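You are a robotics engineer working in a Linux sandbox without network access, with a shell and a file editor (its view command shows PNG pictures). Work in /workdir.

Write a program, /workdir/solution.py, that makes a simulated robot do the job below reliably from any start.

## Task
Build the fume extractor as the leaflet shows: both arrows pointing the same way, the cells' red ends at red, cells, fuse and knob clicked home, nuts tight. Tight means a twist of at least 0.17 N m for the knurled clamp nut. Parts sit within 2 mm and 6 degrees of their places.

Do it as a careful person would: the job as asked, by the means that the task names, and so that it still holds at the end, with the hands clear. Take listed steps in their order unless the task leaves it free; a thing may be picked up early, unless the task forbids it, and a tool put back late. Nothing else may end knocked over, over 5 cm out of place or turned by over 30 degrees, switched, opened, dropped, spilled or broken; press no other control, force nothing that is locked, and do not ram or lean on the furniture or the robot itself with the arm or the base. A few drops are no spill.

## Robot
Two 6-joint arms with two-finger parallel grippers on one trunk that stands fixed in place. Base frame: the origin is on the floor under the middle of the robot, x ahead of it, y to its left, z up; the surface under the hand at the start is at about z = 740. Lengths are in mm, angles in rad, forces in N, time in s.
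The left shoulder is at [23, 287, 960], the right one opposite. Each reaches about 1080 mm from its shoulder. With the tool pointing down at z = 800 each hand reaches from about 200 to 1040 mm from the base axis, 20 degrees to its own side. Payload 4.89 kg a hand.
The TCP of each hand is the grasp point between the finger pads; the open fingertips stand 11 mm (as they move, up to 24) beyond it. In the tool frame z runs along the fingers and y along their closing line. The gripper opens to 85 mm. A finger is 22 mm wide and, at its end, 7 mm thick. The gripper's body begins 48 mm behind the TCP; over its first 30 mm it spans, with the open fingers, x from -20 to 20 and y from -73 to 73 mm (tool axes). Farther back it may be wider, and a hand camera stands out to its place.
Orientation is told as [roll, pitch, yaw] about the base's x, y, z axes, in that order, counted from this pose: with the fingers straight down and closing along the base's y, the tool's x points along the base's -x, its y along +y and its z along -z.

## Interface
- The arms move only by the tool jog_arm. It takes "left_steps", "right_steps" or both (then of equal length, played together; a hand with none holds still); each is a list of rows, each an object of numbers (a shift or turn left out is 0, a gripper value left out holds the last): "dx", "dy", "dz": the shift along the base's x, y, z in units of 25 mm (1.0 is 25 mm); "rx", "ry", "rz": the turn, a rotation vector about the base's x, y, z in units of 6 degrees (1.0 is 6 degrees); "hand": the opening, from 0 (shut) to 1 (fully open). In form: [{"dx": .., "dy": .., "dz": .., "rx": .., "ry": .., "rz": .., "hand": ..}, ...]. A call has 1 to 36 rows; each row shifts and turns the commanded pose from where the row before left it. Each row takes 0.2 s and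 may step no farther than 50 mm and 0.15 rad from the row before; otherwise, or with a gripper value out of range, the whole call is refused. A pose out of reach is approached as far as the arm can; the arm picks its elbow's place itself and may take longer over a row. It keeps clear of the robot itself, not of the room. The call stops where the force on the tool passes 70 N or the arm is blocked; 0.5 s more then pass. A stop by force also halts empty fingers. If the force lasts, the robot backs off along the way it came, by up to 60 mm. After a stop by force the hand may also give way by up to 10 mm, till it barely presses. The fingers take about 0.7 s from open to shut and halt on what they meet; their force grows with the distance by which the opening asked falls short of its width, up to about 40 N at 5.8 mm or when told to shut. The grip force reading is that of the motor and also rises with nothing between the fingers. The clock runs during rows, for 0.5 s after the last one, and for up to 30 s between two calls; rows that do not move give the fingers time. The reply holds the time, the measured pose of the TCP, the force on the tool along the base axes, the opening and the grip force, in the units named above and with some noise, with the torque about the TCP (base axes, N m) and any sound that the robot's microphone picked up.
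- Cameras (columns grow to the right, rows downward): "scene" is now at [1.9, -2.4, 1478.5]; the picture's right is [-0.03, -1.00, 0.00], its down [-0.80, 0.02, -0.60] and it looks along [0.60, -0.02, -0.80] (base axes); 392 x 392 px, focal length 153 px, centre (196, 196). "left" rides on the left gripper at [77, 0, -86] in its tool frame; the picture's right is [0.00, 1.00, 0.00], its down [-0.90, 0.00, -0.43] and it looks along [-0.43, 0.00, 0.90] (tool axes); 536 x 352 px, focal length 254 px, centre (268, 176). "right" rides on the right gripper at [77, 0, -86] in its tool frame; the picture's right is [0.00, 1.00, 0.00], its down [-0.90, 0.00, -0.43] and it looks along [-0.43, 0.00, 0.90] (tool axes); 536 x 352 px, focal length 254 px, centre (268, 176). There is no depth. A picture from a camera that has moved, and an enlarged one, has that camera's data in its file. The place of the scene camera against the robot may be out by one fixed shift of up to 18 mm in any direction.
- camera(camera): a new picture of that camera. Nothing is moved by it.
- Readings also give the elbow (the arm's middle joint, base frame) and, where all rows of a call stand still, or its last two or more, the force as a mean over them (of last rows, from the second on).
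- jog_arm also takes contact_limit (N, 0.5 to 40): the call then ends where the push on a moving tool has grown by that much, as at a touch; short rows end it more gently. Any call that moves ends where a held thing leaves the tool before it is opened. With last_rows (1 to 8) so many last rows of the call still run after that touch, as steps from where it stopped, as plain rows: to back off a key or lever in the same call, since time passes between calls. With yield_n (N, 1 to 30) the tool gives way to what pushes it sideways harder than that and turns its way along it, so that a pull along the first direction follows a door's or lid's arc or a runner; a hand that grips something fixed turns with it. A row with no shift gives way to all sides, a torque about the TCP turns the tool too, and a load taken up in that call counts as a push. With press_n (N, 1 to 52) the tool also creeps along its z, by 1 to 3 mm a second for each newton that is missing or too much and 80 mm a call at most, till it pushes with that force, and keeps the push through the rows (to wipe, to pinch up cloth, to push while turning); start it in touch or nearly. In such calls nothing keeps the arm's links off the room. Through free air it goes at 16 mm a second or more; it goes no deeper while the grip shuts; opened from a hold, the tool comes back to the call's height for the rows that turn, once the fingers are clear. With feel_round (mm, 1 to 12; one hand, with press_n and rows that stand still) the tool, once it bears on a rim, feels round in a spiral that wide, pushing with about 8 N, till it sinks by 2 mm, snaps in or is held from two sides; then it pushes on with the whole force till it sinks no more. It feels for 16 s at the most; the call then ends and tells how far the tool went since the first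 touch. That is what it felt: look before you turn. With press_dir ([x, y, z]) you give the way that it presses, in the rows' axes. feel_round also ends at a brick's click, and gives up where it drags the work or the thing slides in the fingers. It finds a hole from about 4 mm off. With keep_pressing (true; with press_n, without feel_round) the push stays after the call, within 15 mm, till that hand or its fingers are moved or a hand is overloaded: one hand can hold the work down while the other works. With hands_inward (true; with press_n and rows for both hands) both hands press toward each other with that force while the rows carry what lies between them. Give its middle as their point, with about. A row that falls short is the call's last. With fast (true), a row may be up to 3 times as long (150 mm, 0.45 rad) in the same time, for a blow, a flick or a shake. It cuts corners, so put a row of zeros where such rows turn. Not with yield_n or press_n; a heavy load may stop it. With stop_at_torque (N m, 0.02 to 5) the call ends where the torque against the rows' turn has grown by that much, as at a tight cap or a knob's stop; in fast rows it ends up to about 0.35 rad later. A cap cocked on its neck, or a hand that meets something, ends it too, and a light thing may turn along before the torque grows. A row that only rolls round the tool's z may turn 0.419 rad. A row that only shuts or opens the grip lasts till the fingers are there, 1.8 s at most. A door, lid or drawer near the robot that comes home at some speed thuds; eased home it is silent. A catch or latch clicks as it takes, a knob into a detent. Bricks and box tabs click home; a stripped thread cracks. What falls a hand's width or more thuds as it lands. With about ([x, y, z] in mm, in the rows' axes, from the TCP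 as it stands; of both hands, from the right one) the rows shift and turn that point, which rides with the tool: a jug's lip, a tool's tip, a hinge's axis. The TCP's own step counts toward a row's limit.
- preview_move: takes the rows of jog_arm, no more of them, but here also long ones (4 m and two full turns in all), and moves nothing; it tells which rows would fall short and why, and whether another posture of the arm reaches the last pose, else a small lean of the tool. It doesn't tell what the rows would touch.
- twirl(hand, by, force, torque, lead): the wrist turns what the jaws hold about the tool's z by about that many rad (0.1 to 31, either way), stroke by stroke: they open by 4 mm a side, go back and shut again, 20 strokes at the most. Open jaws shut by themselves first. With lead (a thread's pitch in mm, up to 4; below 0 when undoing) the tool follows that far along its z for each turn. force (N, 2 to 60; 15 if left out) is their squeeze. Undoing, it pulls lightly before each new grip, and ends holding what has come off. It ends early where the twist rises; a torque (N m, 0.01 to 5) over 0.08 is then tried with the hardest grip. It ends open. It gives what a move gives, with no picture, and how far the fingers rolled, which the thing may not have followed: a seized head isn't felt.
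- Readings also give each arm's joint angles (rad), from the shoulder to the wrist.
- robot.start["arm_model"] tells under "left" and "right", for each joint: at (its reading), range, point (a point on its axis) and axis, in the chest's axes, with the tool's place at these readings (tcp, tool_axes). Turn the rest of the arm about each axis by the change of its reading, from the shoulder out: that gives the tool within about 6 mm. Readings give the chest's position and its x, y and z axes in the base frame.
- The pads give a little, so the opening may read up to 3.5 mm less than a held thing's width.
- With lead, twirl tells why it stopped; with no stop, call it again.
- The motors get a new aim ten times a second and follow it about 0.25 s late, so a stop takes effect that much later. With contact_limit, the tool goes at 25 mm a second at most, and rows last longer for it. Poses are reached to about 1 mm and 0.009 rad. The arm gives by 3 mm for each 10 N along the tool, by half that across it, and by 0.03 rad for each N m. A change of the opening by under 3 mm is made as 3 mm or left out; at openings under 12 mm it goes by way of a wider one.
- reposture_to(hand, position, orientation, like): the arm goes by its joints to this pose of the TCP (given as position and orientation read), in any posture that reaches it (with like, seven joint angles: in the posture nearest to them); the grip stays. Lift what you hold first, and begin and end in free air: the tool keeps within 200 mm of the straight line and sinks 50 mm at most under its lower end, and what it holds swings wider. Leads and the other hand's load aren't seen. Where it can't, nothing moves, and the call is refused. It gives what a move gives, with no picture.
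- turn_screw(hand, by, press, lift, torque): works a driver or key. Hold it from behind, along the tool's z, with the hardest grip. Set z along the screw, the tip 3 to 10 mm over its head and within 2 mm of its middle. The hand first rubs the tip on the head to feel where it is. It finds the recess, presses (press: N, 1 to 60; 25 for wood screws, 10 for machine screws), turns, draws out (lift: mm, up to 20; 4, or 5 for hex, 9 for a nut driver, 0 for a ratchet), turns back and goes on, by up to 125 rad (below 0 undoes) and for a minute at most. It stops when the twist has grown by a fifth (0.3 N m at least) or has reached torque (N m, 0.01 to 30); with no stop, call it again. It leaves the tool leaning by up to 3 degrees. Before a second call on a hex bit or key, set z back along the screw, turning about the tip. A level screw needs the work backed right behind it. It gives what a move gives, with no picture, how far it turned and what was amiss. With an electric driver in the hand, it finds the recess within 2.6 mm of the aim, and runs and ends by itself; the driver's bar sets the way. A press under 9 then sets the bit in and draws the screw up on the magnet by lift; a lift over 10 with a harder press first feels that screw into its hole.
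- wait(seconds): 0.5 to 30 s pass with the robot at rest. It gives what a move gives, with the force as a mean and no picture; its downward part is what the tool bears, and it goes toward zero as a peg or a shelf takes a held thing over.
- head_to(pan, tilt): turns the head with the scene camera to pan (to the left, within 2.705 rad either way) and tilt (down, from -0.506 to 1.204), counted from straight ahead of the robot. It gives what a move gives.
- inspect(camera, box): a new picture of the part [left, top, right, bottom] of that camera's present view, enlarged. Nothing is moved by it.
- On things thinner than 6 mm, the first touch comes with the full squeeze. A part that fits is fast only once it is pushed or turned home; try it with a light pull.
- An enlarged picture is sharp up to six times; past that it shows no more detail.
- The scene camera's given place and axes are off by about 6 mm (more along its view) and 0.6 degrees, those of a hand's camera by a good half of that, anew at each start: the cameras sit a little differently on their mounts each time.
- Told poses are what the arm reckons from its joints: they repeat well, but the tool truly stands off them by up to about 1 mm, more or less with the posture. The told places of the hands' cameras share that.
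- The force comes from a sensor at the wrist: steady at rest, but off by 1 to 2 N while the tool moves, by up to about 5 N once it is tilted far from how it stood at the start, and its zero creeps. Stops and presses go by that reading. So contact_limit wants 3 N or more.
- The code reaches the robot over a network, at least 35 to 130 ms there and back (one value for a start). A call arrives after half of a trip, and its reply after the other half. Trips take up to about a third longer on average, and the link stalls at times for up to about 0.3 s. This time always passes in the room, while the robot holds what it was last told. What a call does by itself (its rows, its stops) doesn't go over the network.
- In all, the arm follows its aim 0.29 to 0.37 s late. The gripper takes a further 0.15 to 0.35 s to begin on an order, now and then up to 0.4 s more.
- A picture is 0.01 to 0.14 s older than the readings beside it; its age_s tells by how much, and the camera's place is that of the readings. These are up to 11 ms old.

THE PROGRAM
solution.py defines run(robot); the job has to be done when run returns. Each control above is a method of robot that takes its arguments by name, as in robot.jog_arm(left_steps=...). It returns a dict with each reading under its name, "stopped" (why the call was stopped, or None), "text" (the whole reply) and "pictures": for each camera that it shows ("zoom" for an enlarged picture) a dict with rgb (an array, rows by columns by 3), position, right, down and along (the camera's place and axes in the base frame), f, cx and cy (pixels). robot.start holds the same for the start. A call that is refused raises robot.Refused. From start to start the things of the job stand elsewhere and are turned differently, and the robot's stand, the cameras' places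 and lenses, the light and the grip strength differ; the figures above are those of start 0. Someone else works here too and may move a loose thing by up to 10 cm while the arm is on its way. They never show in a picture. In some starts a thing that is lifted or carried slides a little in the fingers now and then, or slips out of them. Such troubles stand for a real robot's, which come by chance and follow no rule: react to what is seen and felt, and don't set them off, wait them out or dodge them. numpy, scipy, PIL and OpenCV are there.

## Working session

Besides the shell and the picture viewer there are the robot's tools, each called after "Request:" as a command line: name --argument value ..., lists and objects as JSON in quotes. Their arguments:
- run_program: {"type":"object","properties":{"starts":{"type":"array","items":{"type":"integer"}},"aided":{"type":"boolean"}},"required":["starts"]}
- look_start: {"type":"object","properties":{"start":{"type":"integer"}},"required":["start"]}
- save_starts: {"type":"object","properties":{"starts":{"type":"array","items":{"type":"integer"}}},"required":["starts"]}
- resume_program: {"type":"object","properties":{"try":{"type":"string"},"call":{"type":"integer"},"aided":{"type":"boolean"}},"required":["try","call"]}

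Start 0 reads:
time: 0.0
left_position: [540.8, 148.5, 1097.3]
left_orientation: [0.0, 0.0, 0.0]
left_contact_force: [0.0, 0.0, 0.0]
left_ft_torque: [0.0, 0.0, 0.0]
left_opening: 85.0
left_grip_force: 0.1
left_joint angles: [0.271, 0.108, 0.0, 1.573, 1.682, 1.571, 0.271]
left_elbow: [102.1, 401.0, 1382.9]
right_position: [558.2, -268.1, 1068.2]
right_orientation: [0.0, 0.0, 0.0]
right_contact_force: [0.0, 0.0, 0.0]
right_ft_torque: [0.0, 0.0, 0.0]
right_opening: 85.0
right_grip_force: 0.1
right_joint angles: [0.035, 0.044, 0.0, 1.719, 1.763, 1.571, 0.035]
right_elbow: [77.9, -411.9, 1385.1]
chest position: [0.0, -0.0, 960.0]
chest axes: [[1.0, 0.0, 0.0], [0.0, 1.0, 0.0], [0.0, 0.0, 1.0]]
head pan, tilt: [-0.026, 0.932]
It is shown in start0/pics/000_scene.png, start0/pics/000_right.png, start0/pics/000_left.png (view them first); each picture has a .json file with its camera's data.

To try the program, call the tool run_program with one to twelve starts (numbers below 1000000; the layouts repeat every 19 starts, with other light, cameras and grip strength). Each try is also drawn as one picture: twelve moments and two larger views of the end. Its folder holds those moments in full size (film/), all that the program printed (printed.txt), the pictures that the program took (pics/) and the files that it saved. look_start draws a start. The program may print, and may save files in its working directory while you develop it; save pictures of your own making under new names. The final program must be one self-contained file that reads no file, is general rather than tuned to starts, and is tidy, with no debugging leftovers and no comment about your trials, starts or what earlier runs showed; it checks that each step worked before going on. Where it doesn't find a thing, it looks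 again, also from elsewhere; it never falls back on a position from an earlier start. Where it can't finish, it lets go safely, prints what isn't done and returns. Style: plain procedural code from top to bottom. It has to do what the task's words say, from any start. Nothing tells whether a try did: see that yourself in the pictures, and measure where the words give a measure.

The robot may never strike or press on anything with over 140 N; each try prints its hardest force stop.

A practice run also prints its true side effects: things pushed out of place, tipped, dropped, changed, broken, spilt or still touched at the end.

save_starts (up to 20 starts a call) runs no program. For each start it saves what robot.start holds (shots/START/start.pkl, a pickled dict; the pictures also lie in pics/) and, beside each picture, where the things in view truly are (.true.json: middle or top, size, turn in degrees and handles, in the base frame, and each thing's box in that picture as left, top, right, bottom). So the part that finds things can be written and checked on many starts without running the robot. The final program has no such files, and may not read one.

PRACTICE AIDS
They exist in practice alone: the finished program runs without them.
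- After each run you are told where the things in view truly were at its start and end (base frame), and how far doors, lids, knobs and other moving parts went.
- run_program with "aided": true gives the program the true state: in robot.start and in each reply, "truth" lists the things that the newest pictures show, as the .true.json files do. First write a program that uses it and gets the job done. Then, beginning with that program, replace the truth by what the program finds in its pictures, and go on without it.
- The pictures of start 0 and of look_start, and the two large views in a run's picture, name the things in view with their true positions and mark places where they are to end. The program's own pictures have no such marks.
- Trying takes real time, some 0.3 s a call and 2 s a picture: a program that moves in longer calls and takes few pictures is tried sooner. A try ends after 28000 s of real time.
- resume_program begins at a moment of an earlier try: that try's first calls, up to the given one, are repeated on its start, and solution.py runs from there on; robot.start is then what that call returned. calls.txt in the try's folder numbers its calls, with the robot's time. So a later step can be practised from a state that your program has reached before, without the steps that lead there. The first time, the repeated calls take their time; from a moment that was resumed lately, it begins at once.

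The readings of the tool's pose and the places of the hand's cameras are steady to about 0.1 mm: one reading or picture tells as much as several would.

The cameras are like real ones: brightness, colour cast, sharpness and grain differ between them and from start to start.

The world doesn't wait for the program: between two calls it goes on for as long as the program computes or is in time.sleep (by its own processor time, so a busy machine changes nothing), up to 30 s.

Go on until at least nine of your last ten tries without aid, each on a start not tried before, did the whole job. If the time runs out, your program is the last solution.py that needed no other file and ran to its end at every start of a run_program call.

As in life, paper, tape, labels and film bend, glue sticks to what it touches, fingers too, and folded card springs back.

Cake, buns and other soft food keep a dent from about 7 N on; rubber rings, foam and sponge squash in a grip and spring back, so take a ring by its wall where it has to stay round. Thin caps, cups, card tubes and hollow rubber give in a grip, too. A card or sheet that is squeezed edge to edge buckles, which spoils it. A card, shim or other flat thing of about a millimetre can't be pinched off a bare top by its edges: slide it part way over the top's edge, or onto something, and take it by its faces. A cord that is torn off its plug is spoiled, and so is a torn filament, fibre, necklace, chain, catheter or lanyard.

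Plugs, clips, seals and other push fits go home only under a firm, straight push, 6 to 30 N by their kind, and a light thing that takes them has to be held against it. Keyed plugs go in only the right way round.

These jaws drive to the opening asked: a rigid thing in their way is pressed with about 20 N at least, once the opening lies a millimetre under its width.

```bash
cd /workdir; ls -laR . | head -50; cat start0/pics/*.json; nproc; free -g; python3 -c "import sys,cv2,numpy,scipy;print(sys.version,cv2.__version__,numpy.__version__,scipy.__version__)"
```

```text
.:
total 16
drwxr-xr-x  4 agent agent 4096 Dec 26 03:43 .
drwxr-xr-x 22 root  root  4096 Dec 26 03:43 ..
drwxr-xr-x  2 agent agent 4096 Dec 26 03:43 pics
drwxr-xr-x  3 agent agent 4096 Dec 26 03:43 start0

./pics:
total 8
drwxr-xr-x 2 agent agent 4096 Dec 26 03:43 .
drwxr-xr-x 4 agent agent 4096 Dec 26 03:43 ..

./start0:
total 12
drwxr-xr-x 3 agent agent 4096 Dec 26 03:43 .
drwxr-xr-x 4 agent agent 4096 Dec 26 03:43 ..
drwxr-xr-x 2 agent agent 4096 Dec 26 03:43 pics

./start0/pics:
total 816
drwxr-xr-x 2 agent agent   4096 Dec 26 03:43 .
drwxr-xr-x 3 agent agent   4096 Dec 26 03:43 ..
-rw-r--r-- 1 agent agent    195 Jan  1  1970 000_left.json
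-rw-r--r-- 1 agent agent 271474 Jan  1  1970 000_left.png
-rw-r--r-- 1 agent agent    191 Jan  1  1970 000_right.json
-rw-r--r-- 1 agent agent 319104 Jan  1  1970 000_right.png
-rw-r--r-- 1 agent agent    193 Jan  1  1970 000_scene.json
-rw-r--r-- 1 agent agent 217814 Jan  1  1970 000_scene.png
{"position": [464.2, 148.6, 1183.7], "right": [0.0009, 1.0, -0.0005], "down": [0.9028, -0.0006, 0.4301], "along": [0.4301, -0.0008, -0.9028], "f": 253.6, "cx": 268.0, "cy": 176.0, "age_s": 0.048}{"position": [481.6, -267.7, 1154.0], "right": [0.0009, 1.0, -0.001], "down": [0.9028, -0.0003, 0.43], "along": [0.43, -0.0012, -0.9028], "f": 253.6, "cx": 268.0, "cy": 176.0, "age_s": 0.021}{"position": [1.9, -2.4, 1478.5], "right": [-0.027, -0.9996, 0.0], "down": [-0.8024, 0.0216, -0.5963], "along": [0.5961, -0.0161, -0.8027], "f": 153.0, "cx": 196.0, "cy": 196.0, "age_s": 0.032}2
               total        used        free      shared  buff/cache   available
Mem:               3           0           3           0           0           3
Swap:              0           0           0
3.13.15 (main, Aug  5 2026, 12:25:43) [GCC 15.3.0] 4.12.0 2.3.5 1.16.1
```

View /workdir/start0/pics/000_scene.png

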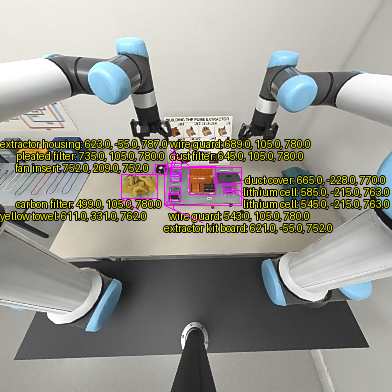

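View /workdir/start0/pics/000_right.png

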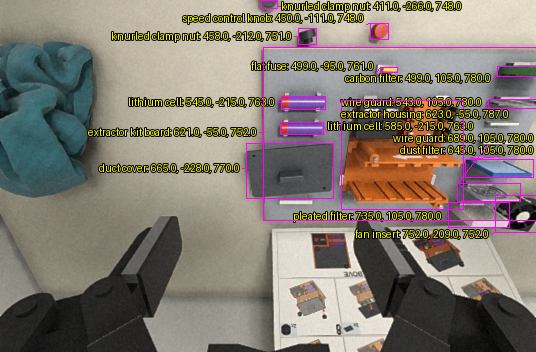

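View /workdir/start0/pics/000_left.png

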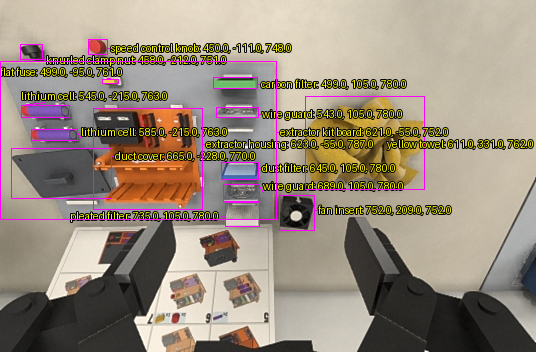

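Request:
save_starts --starts '[0,1,2,3,4,5,6,7,8,9,10,11,12,13,14,15,16,17,18]'

```text
shots/0: start.pkl, pics/000_scene.true.json, pics/000_right.true.json, pics/000_left.true.json
shots/1: start.pkl, pics/000_scene.true.json, pics/000_right.true.json, pics/000_left.true.json
shots/2: start.pkl, pics/000_scene.true.json, pics/000_right.true.json, pics/000_left.true.json
shots/3: start.pkl, pics/000_scene.true.json, pics/000_right.true.json, pics/000_left.true.json
shots/4: start.pkl, pics/000_scene.true.json, pics/000_right.true.json, pics/000_left.true.json
shots/5: start.pkl, pics/000_scene.true.json, pics/000_right.true.json, pics/000_left.true.json
shots/6: start.pkl, pics/000_scene.true.json, pics/000_right.true.json, pics/000_left.true.json
shots/7: start.pkl, pics/000_scene.true.json, pics/000_right.true.json, pics/000_left.true.json
shots/8: start.pkl, pics/000_scene.true.json, pics/000_right.true.json, pics/000_left.true.json
shots/9: start.pkl, pics/000_scene.true.json, pics/000_right.true.json, pics/000_left.true.json
shots/10: start.pkl, pics/000_scene.true.json, pics/000_right.true.json, pics/000_left.true.json
shots/11: start.pkl, pics/000_scene.true.json, pics/000_right.true.json, pics/000_left.true.json
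shots/12: start.pkl, pics/000_scene.true.json, pics/000_right.true.json, pics/000_left.true.json
shots/13: start.pkl, pics/000_scene.true.json, pics/000_right.true.json, pics/000_left.true.json
shots/14: start.pkl, pics/000_scene.true.json, pics/000_right.true.json, pics/000_left.true.json
shots/15: start.pkl, pics/000_scene.true.json, pics/000_right.true.json, pics/000_left.true.json
shots/16: start.pkl, pics/000_scene.true.json, pics/000_right.true.json, pics/000_left.true.json
shots/17: start.pkl, pics/000_scene.true.json, pics/000_right.true.json, pics/000_left.true.json
shots/18: start.pkl, pics/000_scene.true.json, pics/000_right.true.json, pics/000_left.true.json
```

```bash
cd /workdir; ls -R shots | head -40; ls pics | head; cat shots/0/*.true.json | head -c 6000
```

```text
shots:
0
1
10
11
12
13
14
15
16
17
18
2
3
4
5
6
7
8
9

shots/0:
pics
start.pkl

shots/0/pics:
000_left.json
000_left.png
000_left.true.json
000_right.json
000_right.png
000_right.true.json
000_scene.json
000_scene.png
000_scene.true.json

shots/1:
pics
start.pkl
cat: 'shots/0/*.true.json': No such file or directory
```

```bash
cd /workdir; cat shots/0/pics/000_scene.true.json; echo; cat shots/0/pics/000_right.true.json; echo; python3 -c "
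import pickle
s=pickle.load(open('shots/0/start.pkl','rb'))
for k,v in s.items():
    if k=='pictures':
        for c,p in v.items(): print(c,{a:(b.shape if a=='rgb' else b) for a,b in p.items()})
    else: print(k,':',v)
"
```

```text
{"time_s": 0.0, "things": [{"name": "wire guard", "centre": [543.0, 105.0, 780.0], "size": [3.0, 60.0, 60.0], "yaw": 0.0, "tilt": 0, "foot_top_z": [750.0, 810.0], "box": [169, 187, 180, 194]}, {"name": "dust filter", "centre": [645.0, 105.0, 780.0], "size": [6.0, 60.0, 60.0], "yaw": 0.0, "tilt": 0, "foot_top_z": [750.0, 810.0], "box": [170, 174, 181, 181]}, {"name": "pleated filter", "centre": [735.0, 105.0, 780.0], "size": [14.0, 60.0, 60.0], "yaw": 0.0, "tilt": 0, "foot_top_z": [750.0, 810.0], "box": [171, 163, 181, 172]}, {"name": "carbon filter", "centre": [499.0, 105.0, 780.0], "size": [10.0, 60.0, 60.0], "yaw": 0.0, "tilt": 0, "foot_top_z": [750.0, 810.0], "box": [168, 193, 180, 201]}, {"name": "fan insert", "centre": [752.0, 209.0, 752.0], "size": [25.0, 60.0, 60.0], "yaw": -99.0, "tilt": 90, "foot_top_z": [740.0, 765.0], "box": [155, 164, 167, 174]}, {"name": "wire guard", "centre": [689.0, 105.0, 780.0], "size": [3.0, 60.0, 60.0], "yaw": 0.0, "tilt": 0, "foot_top_z": [750.0, 810.0], "box": [170, 169, 181, 176]}, {"name": "duct cover", "centre": [665.0, -228.0, 770.0], "size": [143.0, 95.0, 26.0], "yaw": -84.0, "tilt": 8, "foot_top_z": [750.0, 790.0], "box": [216, 172, 241, 183]}, {"name": "lithium cell", "centre": [585.0, -215.0, 763.0], "size": [65.0, 18.0, 18.0], "yaw": -90.0, "tilt": 4, "foot_top_z": [753.0, 773.0], "box": [223, 184, 234, 188]}, {"name": "knurled clamp nut", "centre": [458.0, -212.0, 751.0], "size": [24.0, 24.0, 16.0], "yaw": -76.0, "tilt": 90, "foot_top_z": [735.0, 767.0]}, {"name": "lithium cell", "centre":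 [545.0, -215.0, 763.0], "size": [65.0, 18.0, 18.0], "yaw": -90.0, "tilt": 4, "foot_top_z": [753.0, 773.0], "box": [223, 190, 235, 193]}, {"name": "knurled clamp nut", "centre": [411.0, -266.0, 748.0], "size": [24.0, 24.0, 16.0], "yaw": 175.0, "tilt": 0, "foot_top_z": [740.0, 756.0]}, {"name": "flat fuse", "centre": [499.0, -95.0, 761.0], "size": [19.0, 5.0, 19.0], "yaw": -90.0, "tilt": 0, "foot_top_z": [751.0, 770.0]}, {"name": "speed control knob", "centre": [450.0, -111.0, 748.0], "size": [20.0, 20.0, 16.0], "yaw": -102.0, "tilt": 0, "foot_top_z": [740.0, 756.0]}, {"name": "extractor housing", "centre": [623.0, -55.0, 787.0], "size": [156.0, 160.0, 75.0], "yaw": -90.0, "tilt": 0, "foot_top_z": [750.0, 825.0], "box": [189, 166, 215, 194]}, {"name": "yellow towel", "centre": [611.0, 331.0, 762.0], "corners": [[567.0, 430.0, 741.0], [567.0, 233.0, 743.0], [689.0, 239.0, 741.0], [663.0, 442.0, 747.0]], "top_z": 807.0, "own_corners": [[663.0, 442.0, 747.0], [567.0, 430.0, 741.0], [550.0, 373.0, 749.0], [689.0, 239.0, 741.0]], "lies_open": 0.2, "box": [121, 174, 157, 198]}, {"name": "extractor kit board", "centre": [621.0, -55.0, 752.0], "size": [440.0, 300.0, 24.0], "yaw": -90.0, "tilt": 0, "foot_top_z": [740.0, 764.0], "box": [164, 167, 241, 205]}]}
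{"time_s": 0.0, "things": [{"name": "wire guard", "centre": [543.0, 105.0, 780.0], "size": [3.0, 60.0, 60.0], "yaw": 0.0, "tilt": 0, "foot_top_z": [750.0, 810.0], "box": [488, 99, 536, 108]}, {"name": "dust filter", "centre": [645.0, 105.0, 780.0], "size": [6.0, 60.0, 60.0], "yaw": 0.0, "tilt": 0, "foot_top_z": [750.0, 810.0], "box": [465, 159, 533, 177]}, {"name": "pleated filter", "centre": [735.0, 105.0, 780.0], "size": [14.0, 60.0, 60.0], "yaw": 0.0, "tilt": 0, "foot_top_z": [750.0, 810.0], "box": [448, 202, 509, 227]}, {"name": "carbon filter", "centre": [499.0, 105.0, 780.0], "size": [10.0, 60.0, 60.0], "yaw": 0.0, "tilt": 0, "foot_top_z": [750.0, 810.0], "box": [497, 66, 536, 76]}, {"name": "fan insert", "centre": [752.0, 209.0, 752.0], "size": [25.0, 60.0, 60.0], "yaw": -99.0, "tilt": 90, "foot_top_z": [740.0, 765.0], "box": [495, 195, 536, 232]}, {"name": "wire guard", "centre": [689.0, 105.0, 780.0], "size": [3.0, 60.0, 60.0], "yaw": 0.0, "tilt": 0, "foot_top_z": [750.0, 810.0], "box": [457, 183, 520, 201]}, {"name": "duct cover", "centre": [665.0, -228.0, 770.0], "size": [143.0, 95.0, 26.0], "yaw": -84.0, "tilt": 8, "foot_top_z": [750.0, 790.0], "box": [246, 143, 333, 198]}, {"name": "lithium cell", "centre": [585.0, -215.0, 763.0], "size": [65.0, 18.0, 18.0], "yaw": -90.0, "tilt": 4, "foot_top_z": [753.0, 773.0], "box": [280, 122, 323, 134]}, {"name": "knurled clamp nut", "centre": [458.0, -212.0, 751.0], "size": [24.0, 24.0, 16.0], "yaw": -76.0, "tilt": 90, "foot_top_z": [735.0, 767.0], "box": [298, 28, 316, 44]}, {"name": "lithium cell", "centre": [545.0, -215.0, 763.0], "size": [65.0, 18.0, 18.0], "yaw": -90.0, "tilt": 4, "foot_top_z": [753.0, 773.0], "box": [281, 96, 325, 109]}, {"name": "knurled clamp nut", "centre": [411.0, -266.0, 748.0], "size": [24.0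, 24.0, 16.0], "yaw": 175.0, "tilt": 0, "foot_top_z": [740.0, 756.0], "box": [261, 0, 277, 8]}, {"name": "flat fuse", "centre": [499.0, -95.0, 761.0], "size": [19.0, 5.0, 19.0], "yaw": -90.0, "tilt": 0, "foot_top_z": [751.0, 770.0], "box": [380, 67, 397, 72]}, {"name": "speed control knob", "centre": [450.0, -111.0, 748.0], "size": [20.0, 20.0, 16.0], "yaw": -102.0, "tilt": 0, "foot_top_z": [740.0, 756.0], "box": [370, 23, 388, 39]}, {"name": "extractor housing", "centre": [623.0, -55.0, 787.0], "size": [156.0, 160.0, 75.0], "yaw": -90.0, "tilt": 0, "foot_top_z": [750.0, 825.0], "box": [341, 100, 463, 209]}, {"name": "yellow towel", "centre": [611.0, 331.0, 762.0], "corners": [[567.0, 430.0, 741.0], [567.0, 233.0, 743.0], [689.0, 239.0, 741.0], [663.0, 442.0, 747.0]], "top_z": 807.0, "own_corners": [[663.0, 442.0, 747.0], [567.0, 430.0, 741.0], [550.0, 373.0, 749.0], [689.0, 239.0, 741.0]], "lies_open": 0.2}, {"name": "extractor kit board", "centre": [621.0, -55.0, 752.0], "size": [440.0, 300.0, 24.0], "yaw": -90.0, "tilt": 0, "foot_top_z": [740.0, 764.0], "box": [263, 47, 536, 220]}]}
stopped : None
text : time: 0.0
left_position: [540.8, 148.5, 1097.3]
left_orientation: [0.0, 0.0, 0.0]
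left_contact_force: [0.0, 0.0, 0.0]
left_ft_torque: [0.0, 0.0, 0.0]
left_opening: 85.0
left_grip_force: 0.1
left_joint angles: [0.271, 0.108, 0.0, 1.573, 1.682, 1.571, 0.271]
left_elbow: [102.1, 401.0, 1382.9]
right_position: [558.2, -268.1, 1068.2]
right_orientation: [0.0, 0.0, 0.0]
right_contact_force: [0.0, 0.0, 0.0]
right_ft_torque: [0.0, 0.0, 0.0]
right_opening: 85.0
right_grip_force: 0.1
right_joint angles: [0.035, 0.044, 0.0, 1.719, 1.763, 1.571, 0.035]
right_elbow: [77.9, -411.9, 1385.1]
chest position: [0.0, -0.0, 960.0]
chest axes: [[1.0, 0.0, 0.0], [0.0, 1.0, 0.0], [0.0, 0.0, 1.0]]
head pan, tilt: [-0.026, 0.932]
time : 0.0
left_position : [540.8, 148.5, 1097.3]
left_orientation : [0.0, 0.0, 0.0]
left_contact_force : [0.0, 0.0, 0.0]
left_ft_torque : [0.0, 0.0, 0.0]
left_opening : 85.0
left_grip_force : 0.1
left_joint angles : [0.271, 0.108, 0.0, 1.573, 1.682, 1.571, 0.271]
left_elbow : [102.1, 401.0, 1382.9]
right_position : [558.2, -268.1, 1068.2]
right_orientation : [0.0, 0.0, 0.0]
right_contact_force : [0.0, 0.0, 0.0]
right_ft_torque : [0.0, 0.0, 0.0]
right_opening : 85.0
right_grip_force : 0.1
right_joint angles : [0.035, 0.044, 0.0, 1.719, 1.763, 1.571, 0.035]
right_elbow : [77.9, -411.9, 1385.1]
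chest position : [0.0, -0.0, 960.0]
chest axes : [[1.0, 0.0, 0.0], [0.0, 1.0, 0.0], [0.0, 0.0, 1.0]]
head pan, tilt : [-0.026, 0.932]
scene {'position': array([   1.9,   -2.4, 1478.5]), 'right': array([-0.027 , -0.9996,  0.    ]), 'down': array([-0.8024,  0.0216, -0.5963]), 'along': array([ 0.5961, -0.0161, -0.8027]), 'f': 153.0, 'cx': 196.0, 'cy': 196.0, 'age_s': 0.032, 'rgb': (392, 392, 3)}
right {'position': array([ 481.6, -267.7, 1154. ]), 'right': array([ 9.e-04,  1.e+00, -1.e-03]), 'down': array([ 9.028e-01, -3.000e-04,  4.300e-01]), 'along': array([ 0.43  , -0.0012, -0.9028]), 'f': 253.6, 'cx': 268.0, 'cy': 176.0, 'age_s': 0.021, 'rgb': (352, 536, 3)}
left {'position': array([ 464.2,  148.6, 1183.7]), 'right': array([ 9.e-04,  1.e+00, -5.e-04]), 'down': array([ 9.028e-01, -6.000e-04,  4.301e-01]), 'along': array([ 4.301e-01, -8.000e-04, -9.028e-01]), 'f': 253.6, 'cx': 268.0, 'cy': 176.0, 'age_s': 0.048, 'rgb': (352, 536, 3)}
arm_model : {'left': {'at': [0.26965, 0.10856, 0.0, 1.57289, 1.6818, 1.57097, 0.26983], 'range': [[-2.96706, 2.96706], [-1.65806, 1.95477], [0.0, 0.0], [0.03491, 2.86234], [-1.15192, 4.76475], [-2.96706, 2.96706], [-3.05433, 3.05433]], 'point': [[60.0, 420.0, 0.0], [23.2, 287.0, 0.0], [23.2, 287.0, 0.0], [102.5, 401.0, 422.5], [478.0, 297.2, 379.3], [444.2, 174.8, 379.3], [540.6, 148.1, 279.3]], 'axis': [[0.0, 0.0, -1.0], [0.2664, 0.9639, 0.0], [0.0, 0.0, 0.0], [0.2664, 0.9639, 0.0], [-0.2664, -0.9639, 0.0], [0.9639, -0.2664, 0.0005], [-0.0005, 0.0, 1.0]], 'slides': [False, False, False, False, False, False, False], 'tcp': [540.7, 148.1, 137.3], 'tool_axes': [[-1.0, -0.0001, -0.0005], [-0.0001, 1.0, 0.0], [0.0005, 0.0, -1.0]]}, 'right': {'at': [0.03578, 0.04328, 0.0, 1.7188, 1.76208, 1.57149, 0.03543], 'range': [[-2.96706, 2.96706], [-1.65806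, 1.95477], [0.0, 0.0], [0.03491, 2.86234], [-1.15192, 4.76475], [-2.96706, 2.96706], [-3.05433, 3.05433]], 'point': [[60.0, -420.0, 0.0], [55.1, -282.1, 0.0], [55.1, -282.1, 0.0], [78.1, -412.4, 424.6], [462.7, -398.6, 350.1], [458.2, -271.7, 350.1], [558.1, -268.2, 250.1]], 'axis': [[0.0, 0.0, 1.0], [-0.0357, 0.9994, 0.0], [0.0, 0.0, 0.0], [-0.0357, 0.9994, 0.0], [0.0357, -0.9994, 0.0], [-0.9994, -0.0357, -0.0001], [0.0001, -0.0006, -1.0]], 'slides': [False, False, False, False, False, False, False], 'tcp': [558.2, -268.3, 108.1], 'tool_axes': [[-1.0, -0.0003, -0.0001], [-0.0003, 1.0, -0.0006], [0.0001, -0.0006, -1.0]]}}
```

Request:
look_start --start 1

```text
time: 0.0
left_position: [497.0, 258.9, 1088.4]
left_orientation: [0.0, 0.0, 0.0]
left_contact_force: [0.0, 0.0, 0.0]
left_ft_torque: [0.0, 0.0, 0.0]
left_opening: 85.1
left_grip_force: 0.0
left_joint angles: [0.061, -0.099, 0.0, 1.805, 1.705, 1.571, 0.061]
left_elbow: [16.8, 416.0, 1382.8]
right_position: [533.6, -171.7, 1061.0]
right_orientation: [0.0, 0.0, 0.0]
right_contact_force: [0.0, 0.0, 0.0]
right_ft_torque: [0.0, 0.0, 0.0]
right_opening: 85.1
right_grip_force: 0.0
right_joint angles: [0.23, 0.08, 0.0, 1.698, 1.778, 1.571, 0.23]
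right_elbow: [91.1, -405.0, 1383.9]
chest position: [0.0, -0.0, 960.2]
chest axes: [[1.0, 0.0, 0.0], [0.0, 1.0, 0.0], [0.0, 0.0, 1.0]]
head pan, tilt: [-0.075, 0.834]
pictures: runs/002_start1/pics/000_scene.png, runs/002_start1/pics/000_right.png, runs/002_start1/pics/000_left.png
```

```bash
cd /workdir; python3 -c "
import json,pickle
for s in range(19):
    T={}
    seen=set()
    print('== start',s, pickle.load(open(f'shots/{s}/start.pkl','rb'))['chest position'])
    L=[]
    for c in ['scene','left','right']:
        for t in json.load(open(f'shots/{s}/pics/000_{c}.true.json'))['things']:
            k=(t['name'],tuple(t['centre']))
            if k in seen: continue
            seen.add(k); L.append(t)
    for t in sorted(L,key=lambda t:t['name']):
        print('  ',t['name'],t['centre'],t.get('size'),t.get('yaw'),t.get('tilt'))
"

```

```text
== start 0 [0.0, -0.0, 960.0]
   carbon filter [499.0, 105.0, 780.0] [10.0, 60.0, 60.0] 0.0 0
   duct cover [665.0, -228.0, 770.0] [143.0, 95.0, 26.0] -84.0 8
   dust filter [645.0, 105.0, 780.0] [6.0, 60.0, 60.0] 0.0 0
   extractor housing [623.0, -55.0, 787.0] [156.0, 160.0, 75.0] -90.0 0
   extractor kit board [621.0, -55.0, 752.0] [440.0, 300.0, 24.0] -90.0 0
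   fan insert [752.0, 209.0, 752.0] [25.0, 60.0, 60.0] -99.0 90
   flat fuse [499.0, -95.0, 761.0] [19.0, 5.0, 19.0] -90.0 0
   knurled clamp nut [458.0, -212.0, 751.0] [24.0, 24.0, 16.0] -76.0 90
   knurled clamp nut [411.0, -266.0, 748.0] [24.0, 24.0, 16.0] 175.0 0
   lithium cell [585.0, -215.0, 763.0] [65.0, 18.0, 18.0] -90.0 4
   lithium cell [545.0, -215.0, 763.0] [65.0, 18.0, 18.0] -90.0 4
   pleated filter [735.0, 105.0, 780.0] [14.0, 60.0, 60.0] 0.0 0
   speed control knob [450.0, -111.0, 748.0] [20.0, 20.0, 16.0] -102.0 0
   wire guard [543.0, 105.0, 780.0] [3.0, 60.0, 60.0] 0.0 0
   wire guard [689.0, 105.0, 780.0] [3.0, 60.0, 60.0] 0.0 0
   yellow towel [611.0, 331.0, 762.0] None None None
== start 1 [0.0, -0.0, 960.2]
   carbon filter [599.0, 205.0, 780.0] [10.0, 60.0, 60.0] 0.0 0
   duct cover [789.0, -115.0, 771.0] [143.0, 95.0, 26.0] 0.0 0
   dust filter [745.0, 205.0, 780.0] [6.0, 60.0, 60.0] 0.0 0
   extractor housing [723.0, 45.0, 787.0] [156.0, 160.0, 75.0] -90.0 0
   extractor kit board [721.0, 45.0, 752.0] [440.0, 300.0, 24.0] -90.0 0
   fan insert [693.0, 205.0, 780.0] [25.0, 60.0, 60.0] 0.0 0
   flat fuse [525.0, -46.0, 742.0] [19.0, 5.0, 19.0] -100.0 90
   knurled clamp nut [502.0, -124.0, 748.0] [24.0, 24.0, 16.0] -126.0 0
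   knurled clamp nut [539.0, -202.0, 748.0] [24.0, 24.0, 16.0] 66.0 0
   lithium cell [685.0, -115.0, 763.0] [65.0, 18.0, 18.0] -90.0 4
   lithium cell [625.0, -122.0, 759.0] [65.0, 18.0, 18.0] -169.0 0
   pleated filter [835.0, 205.0, 780.0] [14.0, 60.0, 60.0] 0.0 0
   speed control knob [606.0, -60.0, 758.0] [20.0, 20.0, 16.0] -147.0 0
   wire guard [643.0, 205.0, 780.0] [3.0, 60.0, 60.0] 0.0 0
   wire guard [789.0, 205.0, 780.0] [3.0, 60.0, 60.0] 0.0 0
   yellow towel [711.0, 431.0, 762.0] None None None
== start 2 [0.1, -0.0, 960.1]
   carbon filter [549.0, 155.0, 780.0] [10.0, 60.0, 60.0] 0.0 0
   duct cover [739.0, -165.0, 771.0] [143.0, 95.0, 26.0] 0.0 0
   dust filter [695.0, 155.0, 780.0] [6.0, 60.0, 60.0] 0.0 0
   extractor housing [673.0, -5.0, 787.0] [156.0, 160.0, 75.0] -90.0 0
   fan insert [634.0, 260.0, 753.0] [25.0, 60.0, 60.0] 83.0 89
   flat fuse [527.0, -51.0, 752.0] [19.0, 5.0, 19.0] -170.0 90
   knurled clamp nut [549.0, -145.0, 758.0] [24.0, 24.0, 16.0] -90.0 0
   lithium cell [635.0, -165.0, 763.0] [65.0, 18.0, 18.0] -90.0 4
   lithium cell [595.0, -165.0, 763.0] [65.0, 18.0, 18.0] -90.0 4
   pleated filter [785.0, 155.0, 780.0] [14.0, 60.0, 60.0] 0.0 0
   speed control knob [549.0, -97.0, 758.0] [20.0, 20.0, 16.0] -90.0 0
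   teal t-shirt [618.0, -579.0, 786.0] None None None
   wire guard [593.0, 155.0, 780.0] [3.0, 60.0, 60.0] 0.0 0
   wire guard [739.0, 155.0, 780.0] [3.0, 60.0, 60.0] 0.0 0
   yellow towel [662.0, 381.0, 761.0] None None None
== start 3 [-0.2, 0.0, 959.9]
   carbon filter [599.0, 155.0, 780.0] [10.0, 60.0, 60.0] 0.0 0
   duct cover [781.0, -215.0, 767.0] [143.0, 95.0, 26.0] 98.0 11
   dust filter [745.0, 155.0, 780.0] [6.0, 60.0, 60.0] 0.0 0
   extractor housing [723.0, -5.0, 787.0] [156.0, 160.0, 75.0] -90.0 0
   extractor kit board [721.0, -5.0, 752.0] [440.0, 300.0, 24.0] -90.0 0
   fan insert [836.0, 62.0, 780.0] [25.0, 60.0, 60.0] -12.0 0
   flat fuse [573.0, -33.0, 752.0] [19.0, 5.0, 19.0] 115.0 90
   knurled clamp nut [599.0, -145.0, 758.0] [24.0, 24.0, 16.0] -90.0 0
   knurled clamp nut [507.0, -199.0, 748.0] [24.0, 24.0, 16.0] -102.0 0
   lithium cell [685.0, -165.0, 763.0] [65.0, 18.0, 18.0] -90.0 4
   lithium cell [645.0, -165.0, 763.0] [65.0, 18.0, 18.0] -90.0 4
   pleated filter [835.0, 155.0, 780.0] [14.0, 60.0, 60.0] 0.0 0
   speed control knob [520.0, -51.0, 748.0] [20.0, 20.0, 16.0] 112.0 0
   wire guard [643.0, 155.0, 780.0] [3.0, 60.0, 60.0] 0.0 0
   wire guard [789.0, 155.0, 780.0] [3.0, 60.0, 60.0] 0.0 0
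   yellow towel [711.0, 381.0, 762.0] None None None
== start 4 [-0.0, 0.0, 959.9]
   carbon filter [599.0, 255.0, 780.0] [10.0, 60.0, 60.0] 0.0 0
   duct cover [773.0, -79.0, 771.0] [143.0, 95.0, 26.0] -76.0 0
   dust filter [745.0, 255.0, 780.0] [6.0, 60.0, 60.0] 0.0 0
   extractor housing [723.0, 95.0, 787.0] [156.0, 160.0, 75.0] -90.0 0
   fan insert [689.0, 329.0, 777.0] [25.0, 60.0, 60.0] -141.0 15
   flat fuse [561.0, 52.0, 742.0] [19.0, 5.0, 19.0] -9.0 90
   knurled clamp nut [557.0, -49.0, 751.0] [24.0, 24.0, 16.0] -92.0 90
   knurled clamp nut [504.0, -96.0, 748.0] [24.0, 24.0, 16.0] 145.0 0
   lithium cell [685.0, -65.0, 763.0] [65.0, 18.0, 18.0] -90.0 4
   lithium cell [645.0, -65.0, 763.0] [65.0, 18.0, 18.0] -90.0 4
   pleated filter [835.0, 255.0, 780.0] [14.0, 60.0, 60.0] 0.0 0
   speed control knob [599.0, 3.0, 758.0] [20.0, 20.0, 16.0] -90.0 0
   teal t-shirt [668.0, -479.0, 786.0] None None None
   wire guard [643.0, 255.0, 780.0] [3.0, 60.0, 60.0] 0.0 0
   wire guard [789.0, 255.0, 780.0] [3.0, 60.0, 60.0] 0.0 0
   yellow towel [711.0, 481.0, 762.0] None None None
== start 5 [0.1, 0.1, 959.9]
   carbon filter [499.0, 55.0, 780.0] [10.0, 60.0, 60.0] 0.0 0
   duct cover [689.0, -265.0, 771.0] [143.0, 95.0, 26.0] 0.0 0
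   dust filter [645.0, 55.0, 780.0] [6.0, 60.0, 60.0] 0.0 0
   extractor housing [623.0, -105.0, 787.0] [156.0, 160.0, 75.0] -90.0 0
   extractor kit board [621.0, -105.0, 752.0] [440.0, 300.0, 24.0] -90.0 0
   fan insert [589.0, 112.0, 780.0] [25.0, 60.0, 60.0] -115.0 0
   flat fuse [435.0, -110.0, 742.0] [19.0, 5.0, 19.0] 179.0 90
   knurled clamp nut [461.0, -238.0, 749.0] [24.0, 24.0, 16.0] -10.0 7
   knurled clamp nut [444.0, -364.0, 748.0] [24.0, 24.0, 16.0] -56.0 0
   lithium cell [586.0, -265.0, 763.0] [65.0, 18.0, 18.0] -90.0 4
   lithium cell [524.0, -252.0, 759.0] [65.0, 18.0, 18.0] -32.0 9
   pleated filter [735.0, 55.0, 780.0] [14.0, 60.0, 60.0] 0.0 0
   speed control knob [438.0, -200.0, 748.0] [20.0, 20.0, 16.0] -89.0 0
   wire guard [543.0, 55.0, 780.0] [3.0, 60.0, 60.0] 0.0 0
   wire guard [689.0, 55.0, 780.0] [3.0, 60.0, 60.0] 0.0 0
   yellow towel [611.0, 281.0, 762.0] None None None
== start 6 [0.0, 0.0, 960.1]
   carbon filter [499.0, 205.0, 780.0] [10.0, 60.0, 60.0] 0.0 0
   duct cover [679.0, -184.0, 764.0] [143.0, 95.0, 26.0] -77.0 9
   dust filter [645.0, 205.0, 780.0] [6.0, 60.0, 60.0] 0.0 0
   extractor housing [623.0, 45.0, 787.0] [156.0, 160.0, 75.0] -90.0 0
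   extractor kit board [621.0, 45.0, 752.0] [440.0, 300.0, 24.0] -90.0 0
   fan insert [593.0, 205.0, 780.0] [25.0, 60.0, 60.0] 0.0 0
   flat fuse [413.0, 78.0, 742.0] [19.0, 5.0, 19.0] 36.0 90
   knurled clamp nut [456.0, -124.0, 748.0] [24.0, 24.0, 16.0] -111.0 0
   knurled clamp nut [506.0, -170.0, 758.0] [24.0, 24.0, 16.0] 69.0 0
   lithium cell [585.0, -115.0, 763.0] [65.0, 18.0, 18.0] -90.0 4
   lithium cell [545.0, -115.0, 763.0] [65.0, 18.0, 18.0] -90.0 4
   pleated filter [735.0, 205.0, 780.0] [14.0, 60.0, 60.0] 0.0 0
   speed control knob [456.0, -56.0, 750.0] [20.0, 20.0, 16.0] -67.0 86
   teal t-shirt [568.0, -529.0, 786.0] None None None
   wire guard [543.0, 205.0, 780.0] [3.0, 60.0, 60.0] 0.0 0
   wire guard [689.0, 205.0, 780.0] [3.0, 60.0, 60.0] 0.0 0
== start 7 [0.0, 0.1, 960.0]
   carbon filter [549.0, 205.0, 780.0] [10.0, 60.0, 60.0] 0.0 0
   duct cover [739.0, -115.0, 771.0] [143.0, 95.0, 26.0] 0.0 0
   dust filter [695.0, 205.0, 780.0] [6.0, 60.0, 60.0] 0.0 0
   extractor housing [673.0, 45.0, 787.0] [156.0, 160.0, 75.0] -90.0 0
   extractor kit board [671.0, 45.0, 752.0] [440.0, 300.0, 24.0] -90.0 0
   fan insert [643.0, 205.0, 780.0] [25.0, 60.0, 60.0] 0.0 0
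   flat fuse [467.0, 135.0, 742.0] [19.0, 5.0, 19.0] 17.0 90
   knurled clamp nut [500.0, -98.0, 748.0] [24.0, 24.0, 16.0] 120.0 0
   knurled clamp nut [501.0, -176.0, 748.0] [24.0, 24.0, 16.0] -64.0 0
   lithium cell [635.0, -115.0, 763.0] [65.0, 18.0, 18.0] -90.0 4
   lithium cell [595.0, -115.0, 763.0] [65.0, 18.0, 18.0] -90.0 4
   pleated filter [785.0, 205.0, 780.0] [14.0, 60.0, 60.0] 0.0 0
   speed control knob [536.0, -35.0, 758.0] [20.0, 20.0, 16.0] 6.0 0
   wire guard [593.0, 205.0, 780.0] [3.0, 60.0, 60.0] 0.0 0
   wire guard [739.0, 205.0, 780.0] [3.0, 60.0, 60.0] 0.0 0
   yellow towel [661.0, 431.0, 762.0] None None None
== start 8 [-0.1, 0.2, 959.9]
   carbon filter [549.0, 105.0, 780.0] [10.0, 60.0, 60.0] 0.0 0
   duct cover [739.0, -215.0, 771.0] [143.0, 95.0, 26.0] 0.0 0
   dust filter [695.0, 105.0, 780.0] [6.0, 60.0, 60.0] 0.0 0
   extractor housing [673.0, -55.0, 787.0] [156.0, 160.0, 75.0] -90.0 0
   fan insert [643.0, 105.0, 780.0] [25.0, 60.0, 60.0] 0.0 0
   flat fuse [530.0, -92.0, 752.0] [19.0, 5.0, 19.0] 92.0 90
   knurled clamp nut [457.0, -220.0, 748.0] [24.0, 24.0, 16.0] 129.0 0
   knurled clamp nut [550.0, -320.0, 748.0] [24.0, 24.0, 16.0] 16.0 0
   lithium cell [636.0, -215.0, 763.0] [65.0, 18.0, 18.0] -90.0 4
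   lithium cell [596.0, -215.0, 763.0] [65.0, 18.0, 18.0] -90.0 4
   pleated filter [785.0, 105.0, 780.0] [14.0, 60.0, 60.0] 0.0 0
   speed control knob [500.0, -113.0, 748.0] [20.0, 20.0, 16.0] -35.0 0
   teal t-shirt [618.0, -629.0, 786.0] None None None
   wire guard [593.0, 105.0, 780.0] [3.0, 60.0, 60.0] 0.0 0
   wire guard [739.0, 105.0, 780.0] [3.0, 60.0, 60.0] 0.0 0
   yellow towel [661.0, 331.0, 762.0] None None None
== start 9 [0.0, 0.1, 960.1]
   carbon filter [549.0, 155.0, 780.0] [10.0, 60.0, 60.0] 0.0 0
   duct cover [739.0, -165.0, 771.0] [143.0, 95.0, 26.0] 0.0 0
   dust filter [695.0, 155.0, 780.0] [6.0, 60.0, 60.0] 0.0 0
   extractor housing [673.0, -5.0, 787.0] [156.0, 160.0, 75.0] -90.0 0
   extractor kit board [671.0, -5.0, 752.0] [440.0, 300.0, 24.0] -90.0 0
   fan insert [643.0, 155.0, 780.0] [25.0, 60.0, 60.0] 0.0 0
   flat fuse [571.0, -23.0, 752.0] [19.0, 5.0, 19.0] -179.0 90
   knurled clamp nut [474.0, -151.0, 748.0] [24.0, 24.0, 16.0] 78.0 0
   knurled clamp nut [547.0, -234.0, 749.0] [24.0, 24.0, 16.0] -139.0 17
   lithium cell [635.0, -165.0, 763.0] [65.0, 18.0, 18.0] -90.0 4
   lithium cell [595.0, -165.0, 763.0] [65.0, 18.0, 18.0] -90.0 4
   pleated filter [785.0, 155.0, 780.0] [14.0, 60.0, 60.0] 0.0 0
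   speed control knob [495.0, -93.0, 748.0] [20.0, 20.0, 16.0] -158.0 0
   wire guard [593.0, 155.0, 780.0] [3.0, 60.0, 60.0] 0.0 0
   wire guard [739.0, 155.0, 780.0] [3.0, 60.0, 60.0] 0.0 0
   yellow towel [661.0, 381.0, 762.0] None None None
== start 10 [0.2, -0.0, 960.0]
   carbon filter [549.0, 255.0, 780.0] [10.0, 60.0, 60.0] 0.0 0
   duct cover [739.0, -65.0, 771.0] [143.0, 95.0, 26.0] 0.0 0
   dust filter [695.0, 255.0, 780.0] [6.0, 60.0, 60.0] 0.0 0
   extractor housing [673.0, 95.0, 787.0] [156.0, 160.0, 75.0] -90.0 0
   fan insert [735.0, 360.0, 753.0] [25.0, 60.0, 60.0] 90.0 89
   flat fuse [466.0, 103.0, 742.0] [19.0, 5.0, 19.0] 22.0 90
   knurled clamp nut [493.0, -43.0, 748.0] [24.0, 24.0, 16.0] -164.0 0
   knurled clamp nut [472.0, -115.0, 748.0] [24.0, 24.0, 16.0] 130.0 0
   lithium cell [635.0, -65.0, 763.0] [65.0, 18.0, 18.0] -90.0 4
   lithium cell [595.0, -65.0, 763.0] [65.0, 18.0, 18.0] -90.0 4
   pleated filter [785.0, 255.0, 780.0] [14.0, 60.0, 60.0] 0.0 0
   speed control knob [536.0, -7.0, 758.0] [20.0, 20.0, 16.0] -123.0 0
   teal t-shirt [618.0, -479.0, 786.0] None None None
   wire guard [593.0, 255.0, 780.0] [3.0, 60.0, 60.0] 0.0 0
   wire guard [739.0, 255.0, 780.0] [3.0, 60.0, 60.0] 0.0 0
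   yellow towel [661.0, 481.0, 762.0] None None None
== start 11 [0.2, 0.0, 960.1]
   carbon filter [649.0, 105.0, 780.0] [10.0, 60.0, 60.0] 0.0 0
   duct cover [839.0, -215.0, 771.0] [143.0, 95.0, 26.0] 0.0 0
   dust filter [795.0, 105.0, 780.0] [6.0, 60.0, 60.0] 0.0 0
   fan insert [868.0, 218.0, 752.0] [25.0, 60.0, 60.0] 178.0 90
   flat fuse [544.0, -78.0, 742.0] [19.0, 5.0, 19.0] 52.0 90
   knurled clamp nut [589.0, -192.0, 748.0] [24.0, 24.0, 16.0] -153.0 180
   knurled clamp nut [575.0, -272.0, 748.0] [24.0, 24.0, 16.0] -13.0 0
   lithium cell [736.0, -215.0, 763.0] [65.0, 18.0, 18.0] -90.0 4
   lithium cell [696.0, -215.0, 763.0] [65.0, 18.0, 18.0] -90.0 4
   pleated filter [885.0, 105.0, 780.0] [14.0, 60.0, 60.0] 0.0 0
   speed control knob [554.0, -138.0, 748.0] [20.0, 20.0, 16.0] 76.0 0
   wire guard [693.0, 105.0, 780.0] [3.0, 60.0, 60.0] 0.0 0
   wire guard [839.0, 105.0, 780.0] [3.0, 60.0, 60.0] 0.0 0
== start 12 [-0.1, 0.1, 960.0]
   carbon filter [649.0, 155.0, 780.0] [10.0, 60.0, 60.0] 0.0 0
   duct cover [839.0, -165.0, 771.0] [143.0, 95.0, 26.0] 0.0 0
   dust filter [795.0, 155.0, 780.0] [6.0, 60.0, 60.0] 0.0 0
   extractor housing [773.0, -5.0, 787.0] [156.0, 160.0, 75.0] -90.0 0
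   extractor kit board [771.0, -5.0, 752.0] [440.0, 300.0, 24.0] -90.0 0
   fan insert [743.0, 155.0, 780.0] [25.0, 60.0, 60.0] 0.0 0
   flat fuse [669.0, -62.0, 752.0] [19.0, 5.0, 19.0] 86.0 90
   knurled clamp nut [573.0, -149.0, 748.0] [24.0, 24.0, 16.0] 45.0 0
   knurled clamp nut [580.0, -215.0, 748.0] [24.0, 24.0, 16.0] -66.0 0
   lithium cell [735.0, -165.0, 763.0] [65.0, 18.0, 18.0] -90.0 4
   lithium cell [695.0, -165.0, 763.0] [65.0, 18.0, 18.0] -90.0 4
   pleated filter [885.0, 155.0, 780.0] [14.0, 60.0, 60.0] 0.0 0
   speed control knob [642.0, -109.0, 758.0] [20.0, 20.0, 16.0] -80.0 0
   wire guard [693.0, 155.0, 780.0] [3.0, 60.0, 60.0] 0.0 0
   wire guard [839.0, 155.0, 780.0] [3.0, 60.0, 60.0] 0.0 0
   yellow towel [761.0, 381.0, 762.0] None None None
== start 13 [-0.0, -0.0, 960.1]
   carbon filter [499.0, 205.0, 780.0] [10.0, 60.0, 60.0] 0.0 0
   duct cover [689.0, -115.0, 771.0] [143.0, 95.0, 26.0] 0.0 0
   dust filter [645.0, 205.0, 780.0] [6.0, 60.0, 60.0] 0.0 0
   extractor housing [623.0, 45.0, 787.0] [156.0, 160.0, 75.0] -90.0 0
   extractor kit board [621.0, 45.0, 752.0] [440.0, 300.0, 24.0] -90.0 0
   extractor leaflet [893.0, 53.0, 873.0] [420.0, 193.0, 265.0] -89.0 0
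   fan insert [600.0, 170.0, 780.0] [25.0, 60.0, 60.0] 89.0 0
   knurled clamp nut [461.0, -189.0, 748.0] [24.0, 24.0, 16.0] -107.0 0
   lithium cell [585.0, -115.0, 763.0] [65.0, 18.0, 18.0] -90.0 4
   lithium cell [503.0, -99.0, 759.0] [65.0, 18.0, 18.0] -80.0 0
   pleated filter [735.0, 205.0, 780.0] [14.0, 60.0, 60.0] 0.0 0
   teal t-shirt [568.0, -529.0, 786.0] None None None
   wire guard [543.0, 205.0, 780.0] [3.0, 60.0, 60.0] 0.0 0
   wire guard [689.0, 205.0, 780.0] [3.0, 60.0, 60.0] 0.0 0
   yellow towel [611.0, 431.0, 762.0] None None None
== start 14 [0.2, 0.0, 960.0]
   carbon filter [549.0, 205.0, 780.0] [10.0, 60.0, 60.0] 0.0 0
   duct cover [756.0, -143.0, 769.0] [143.0, 95.0, 26.0] 92.0 7
   dust filter [695.0, 205.0, 780.0] [6.0, 60.0, 60.0] 0.0 0
   extractor housing [673.0, 45.0, 787.0] [156.0, 160.0, 75.0] -90.0 0
   extractor kit board [671.0, 45.0, 752.0] [440.0, 300.0, 24.0] -90.0 0
   extractor leaflet [937.0, 24.0, 873.0] [420.0, 193.0, 265.0] -91.0 0
   fan insert [642.0, 248.0, 780.0] [25.0, 60.0, 60.0] 68.0 0
   flat fuse [564.0, -16.0, 752.0] [19.0, 5.0, 19.0] 42.0 90
   lithium cell [680.0, -93.0, 759.0] [65.0, 18.0, 18.0] -84.0 9
   lithium cell [595.0, -115.0, 763.0] [65.0, 18.0, 18.0] -90.0 4
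   pleated filter [785.0, 205.0, 780.0] [14.0, 60.0, 60.0] 0.0 0
   teal t-shirt [618.0, -529.0, 786.0] None None None
   wire guard [593.0, 205.0, 780.0] [3.0, 60.0, 60.0] 0.0 0
   wire guard [739.0, 205.0, 780.0] [3.0, 60.0, 60.0] 0.0 0
   yellow towel [661.0, 431.0, 762.0] None None None
== start 15 [0.0, -0.1, 960.2]
   carbon filter [499.0, 55.0, 780.0] [10.0, 60.0, 60.0] 0.0 0
   duct cover [689.0, -265.0, 771.0] [143.0, 95.0, 26.0] 0.0 0
   dust filter [645.0, 55.0, 780.0] [6.0, 60.0, 60.0] 0.0 0
   extractor housing [623.0, -105.0, 787.0] [156.0, 160.0, 75.0] -90.0 0
   fan insert [593.0, 55.0, 780.0] [25.0, 60.0, 60.0] 0.0 0
   flat fuse [423.0, -165.0, 742.0] [19.0, 5.0, 19.0] 156.0 90
   knurled clamp nut [463.0, -275.0, 749.0] [24.0, 24.0, 16.0] -125.0 15
   knurled clamp nut [486.0, -387.0, 748.0] [24.0, 24.0, 16.0] -8.0 0
   lithium cell [586.0, -265.0, 763.0] [65.0, 18.0, 18.0] -90.0 4
   lithium cell [546.0, -265.0, 763.0] [65.0, 18.0, 18.0] -90.0 4
   pleated filter [735.0, 55.0, 780.0] [14.0, 60.0, 60.0] 0.0 0
   speed control knob [449.0, -211.0, 748.0] [20.0, 20.0, 16.0] 115.0 0
   teal t-shirt [568.0, -679.0, 786.0] None None None
   wire guard [543.0, 55.0, 780.0] [3.0, 60.0, 60.0] 0.0 0
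   wire guard [689.0, 55.0, 780.0] [3.0, 60.0, 60.0] 0.0 0
   yellow towel [611.0, 281.0, 762.0] None None None
== start 16 [0.1, 0.1, 960.0]
   carbon filter [649.0, 255.0, 780.0] [10.0, 60.0, 60.0] 0.0 0
   duct cover [839.0, -65.0, 771.0] [143.0, 95.0, 26.0] 0.0 0
   dust filter [795.0, 255.0, 780.0] [6.0, 60.0, 60.0] 0.0 0
   extractor housing [773.0, 95.0, 787.0] [156.0, 160.0, 75.0] -90.0 0
   extractor kit board [771.0, 95.0, 752.0] [440.0, 300.0, 24.0] -90.0 0
   fan insert [743.0, 255.0, 780.0] [25.0, 60.0, 60.0] 0.0 0
   flat fuse [638.0, 83.0, 752.0] [19.0, 5.0, 19.0] 4.0 90
   knurled clamp nut [601.0, -67.0, 748.0] [24.0, 24.0, 16.0] -35.0 0
   knurled clamp nut [608.0, -150.0, 748.0] [24.0, 24.0, 16.0] -90.0 0
   lithium cell [735.0, -65.0, 763.0] [65.0, 18.0, 18.0] -90.0 4
   lithium cell [695.0, -65.0, 763.0] [65.0, 18.0, 18.0] -90.0 4
   pleated filter [885.0, 255.0, 780.0] [14.0, 60.0, 60.0] 0.0 0
   speed control knob [583.0, 10.0, 748.0] [20.0, 20.0, 16.0] 175.0 0
   teal t-shirt [718.0, -479.0, 786.0] None None None
   wire guard [693.0, 255.0, 780.0] [3.0, 60.0, 60.0] 0.0 0
   wire guard [839.0, 255.0, 780.0] [3.0, 60.0, 60.0] 0.0 0
== start 17 [-0.0, -0.2, 960.0]
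   carbon filter [549.0, 155.0, 780.0] [10.0, 60.0, 60.0] 0.0 0
   duct cover [727.0, -218.0, 766.0] [143.0, 95.0, 26.0] 103.0 11
   dust filter [695.0, 155.0, 780.0] [6.0, 60.0, 60.0] 0.0 0
   extractor housing [673.0, -5.0, 787.0] [156.0, 160.0, 75.0] -90.0 0
   fan insert [643.0, 155.0, 780.0] [25.0, 60.0, 60.0] 0.0 0
   flat fuse [561.0, -70.0, 752.0] [19.0, 5.0, 19.0] 18.0 90
   knurled clamp nut [495.0, -143.0, 748.0] [24.0, 24.0, 16.0] 57.0 0
   knurled clamp nut [496.0, -237.0, 748.0] [24.0, 24.0, 16.0] 148.0 0
   lithium cell [635.0, -165.0, 763.0] [65.0, 18.0, 18.0] -90.0 4
   lithium cell [595.0, -165.0, 763.0] [65.0, 18.0, 18.0] -90.0 4
   pleated filter [785.0, 155.0, 780.0] [14.0, 60.0, 60.0] 0.0 0
   speed control knob [549.0, -97.0, 758.0] [20.0, 20.0, 16.0] -90.0 0
   teal t-shirt [618.0, -579.0, 786.0] None None None
   wire guard [593.0, 155.0, 780.0] [3.0, 60.0, 60.0] 0.0 0
   wire guard [739.0, 155.0, 780.0] [3.0, 60.0, 60.0] 0.0 0
   yellow towel [661.0, 381.0, 762.0] None None None
== start 18 [-0.0, 0.2, 960.0]
   carbon filter [599.0, 255.0, 780.0] [10.0, 60.0, 60.0] 0.0 0
   duct cover [792.0, -92.0, 771.0] [143.0, 95.0, 26.0] 66.0 0
   dust filter [745.0, 255.0, 780.0] [6.0, 60.0, 60.0] 0.0 0
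   extractor housing [723.0, 95.0, 787.0] [156.0, 160.0, 75.0] -90.0 0
   extractor kit board [721.0, 95.0, 752.0] [440.0, 300.0, 24.0] -90.0 0
   fan insert [843.0, 88.0, 780.0] [25.0, 60.0, 60.0] 172.0 0
   flat fuse [599.0, 55.0, 761.0] [19.0, 5.0, 19.0] -90.0 0
   knurled clamp nut [521.0, -53.0, 748.0] [24.0, 24.0, 16.0] -100.0 0
   knurled clamp nut [562.0, -124.0, 749.0] [24.0, 24.0, 16.0] 174.0 8
   lithium cell [685.0, -65.0, 763.0] [65.0, 18.0, 18.0] -90.0 4
   lithium cell [645.0, -65.0, 763.0] [65.0, 18.0, 18.0] -90.0 4
   pleated filter [835.0, 255.0, 780.0] [14.0, 60.0, 60.0] 0.0 0
   speed control knob [532.0, -1.0, 748.0] [20.0, 20.0, 16.0] 47.0 0
   wire guard [643.0, 255.0, 780.0] [3.0, 60.0, 60.0] 0.0 0
   wire guard [789.0, 255.0, 780.0] [3.0, 60.0, 60.0] 0.0 0
   yellow towel [711.0, 481.0, 762.0] None None None
```

```bash
cd /workdir; python3 -c "
from PIL import Image
W=Image.new('RGB',(536*4,352*5))
for s in range(10):
    for i,c in enumerate(['right','left']):
        W.paste(Image.open(f'shots/{s}/pics/000_{c}.png'),((s%2)*1072+i*536,(s//2)*352))
W.save('pics/m0.png')
W=Image.new('RGB',(536*4,352*5))
for s in range(10,19):
    for i,c in enumerate(['right','left']):
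        W.paste(Image.open(f'shots/{s}/pics/000_{c}.png'),((s%2)*1072+i*536,((s-10)//2)*352))
W.save('pics/m1.png')
"

```

```text
(no output)
```

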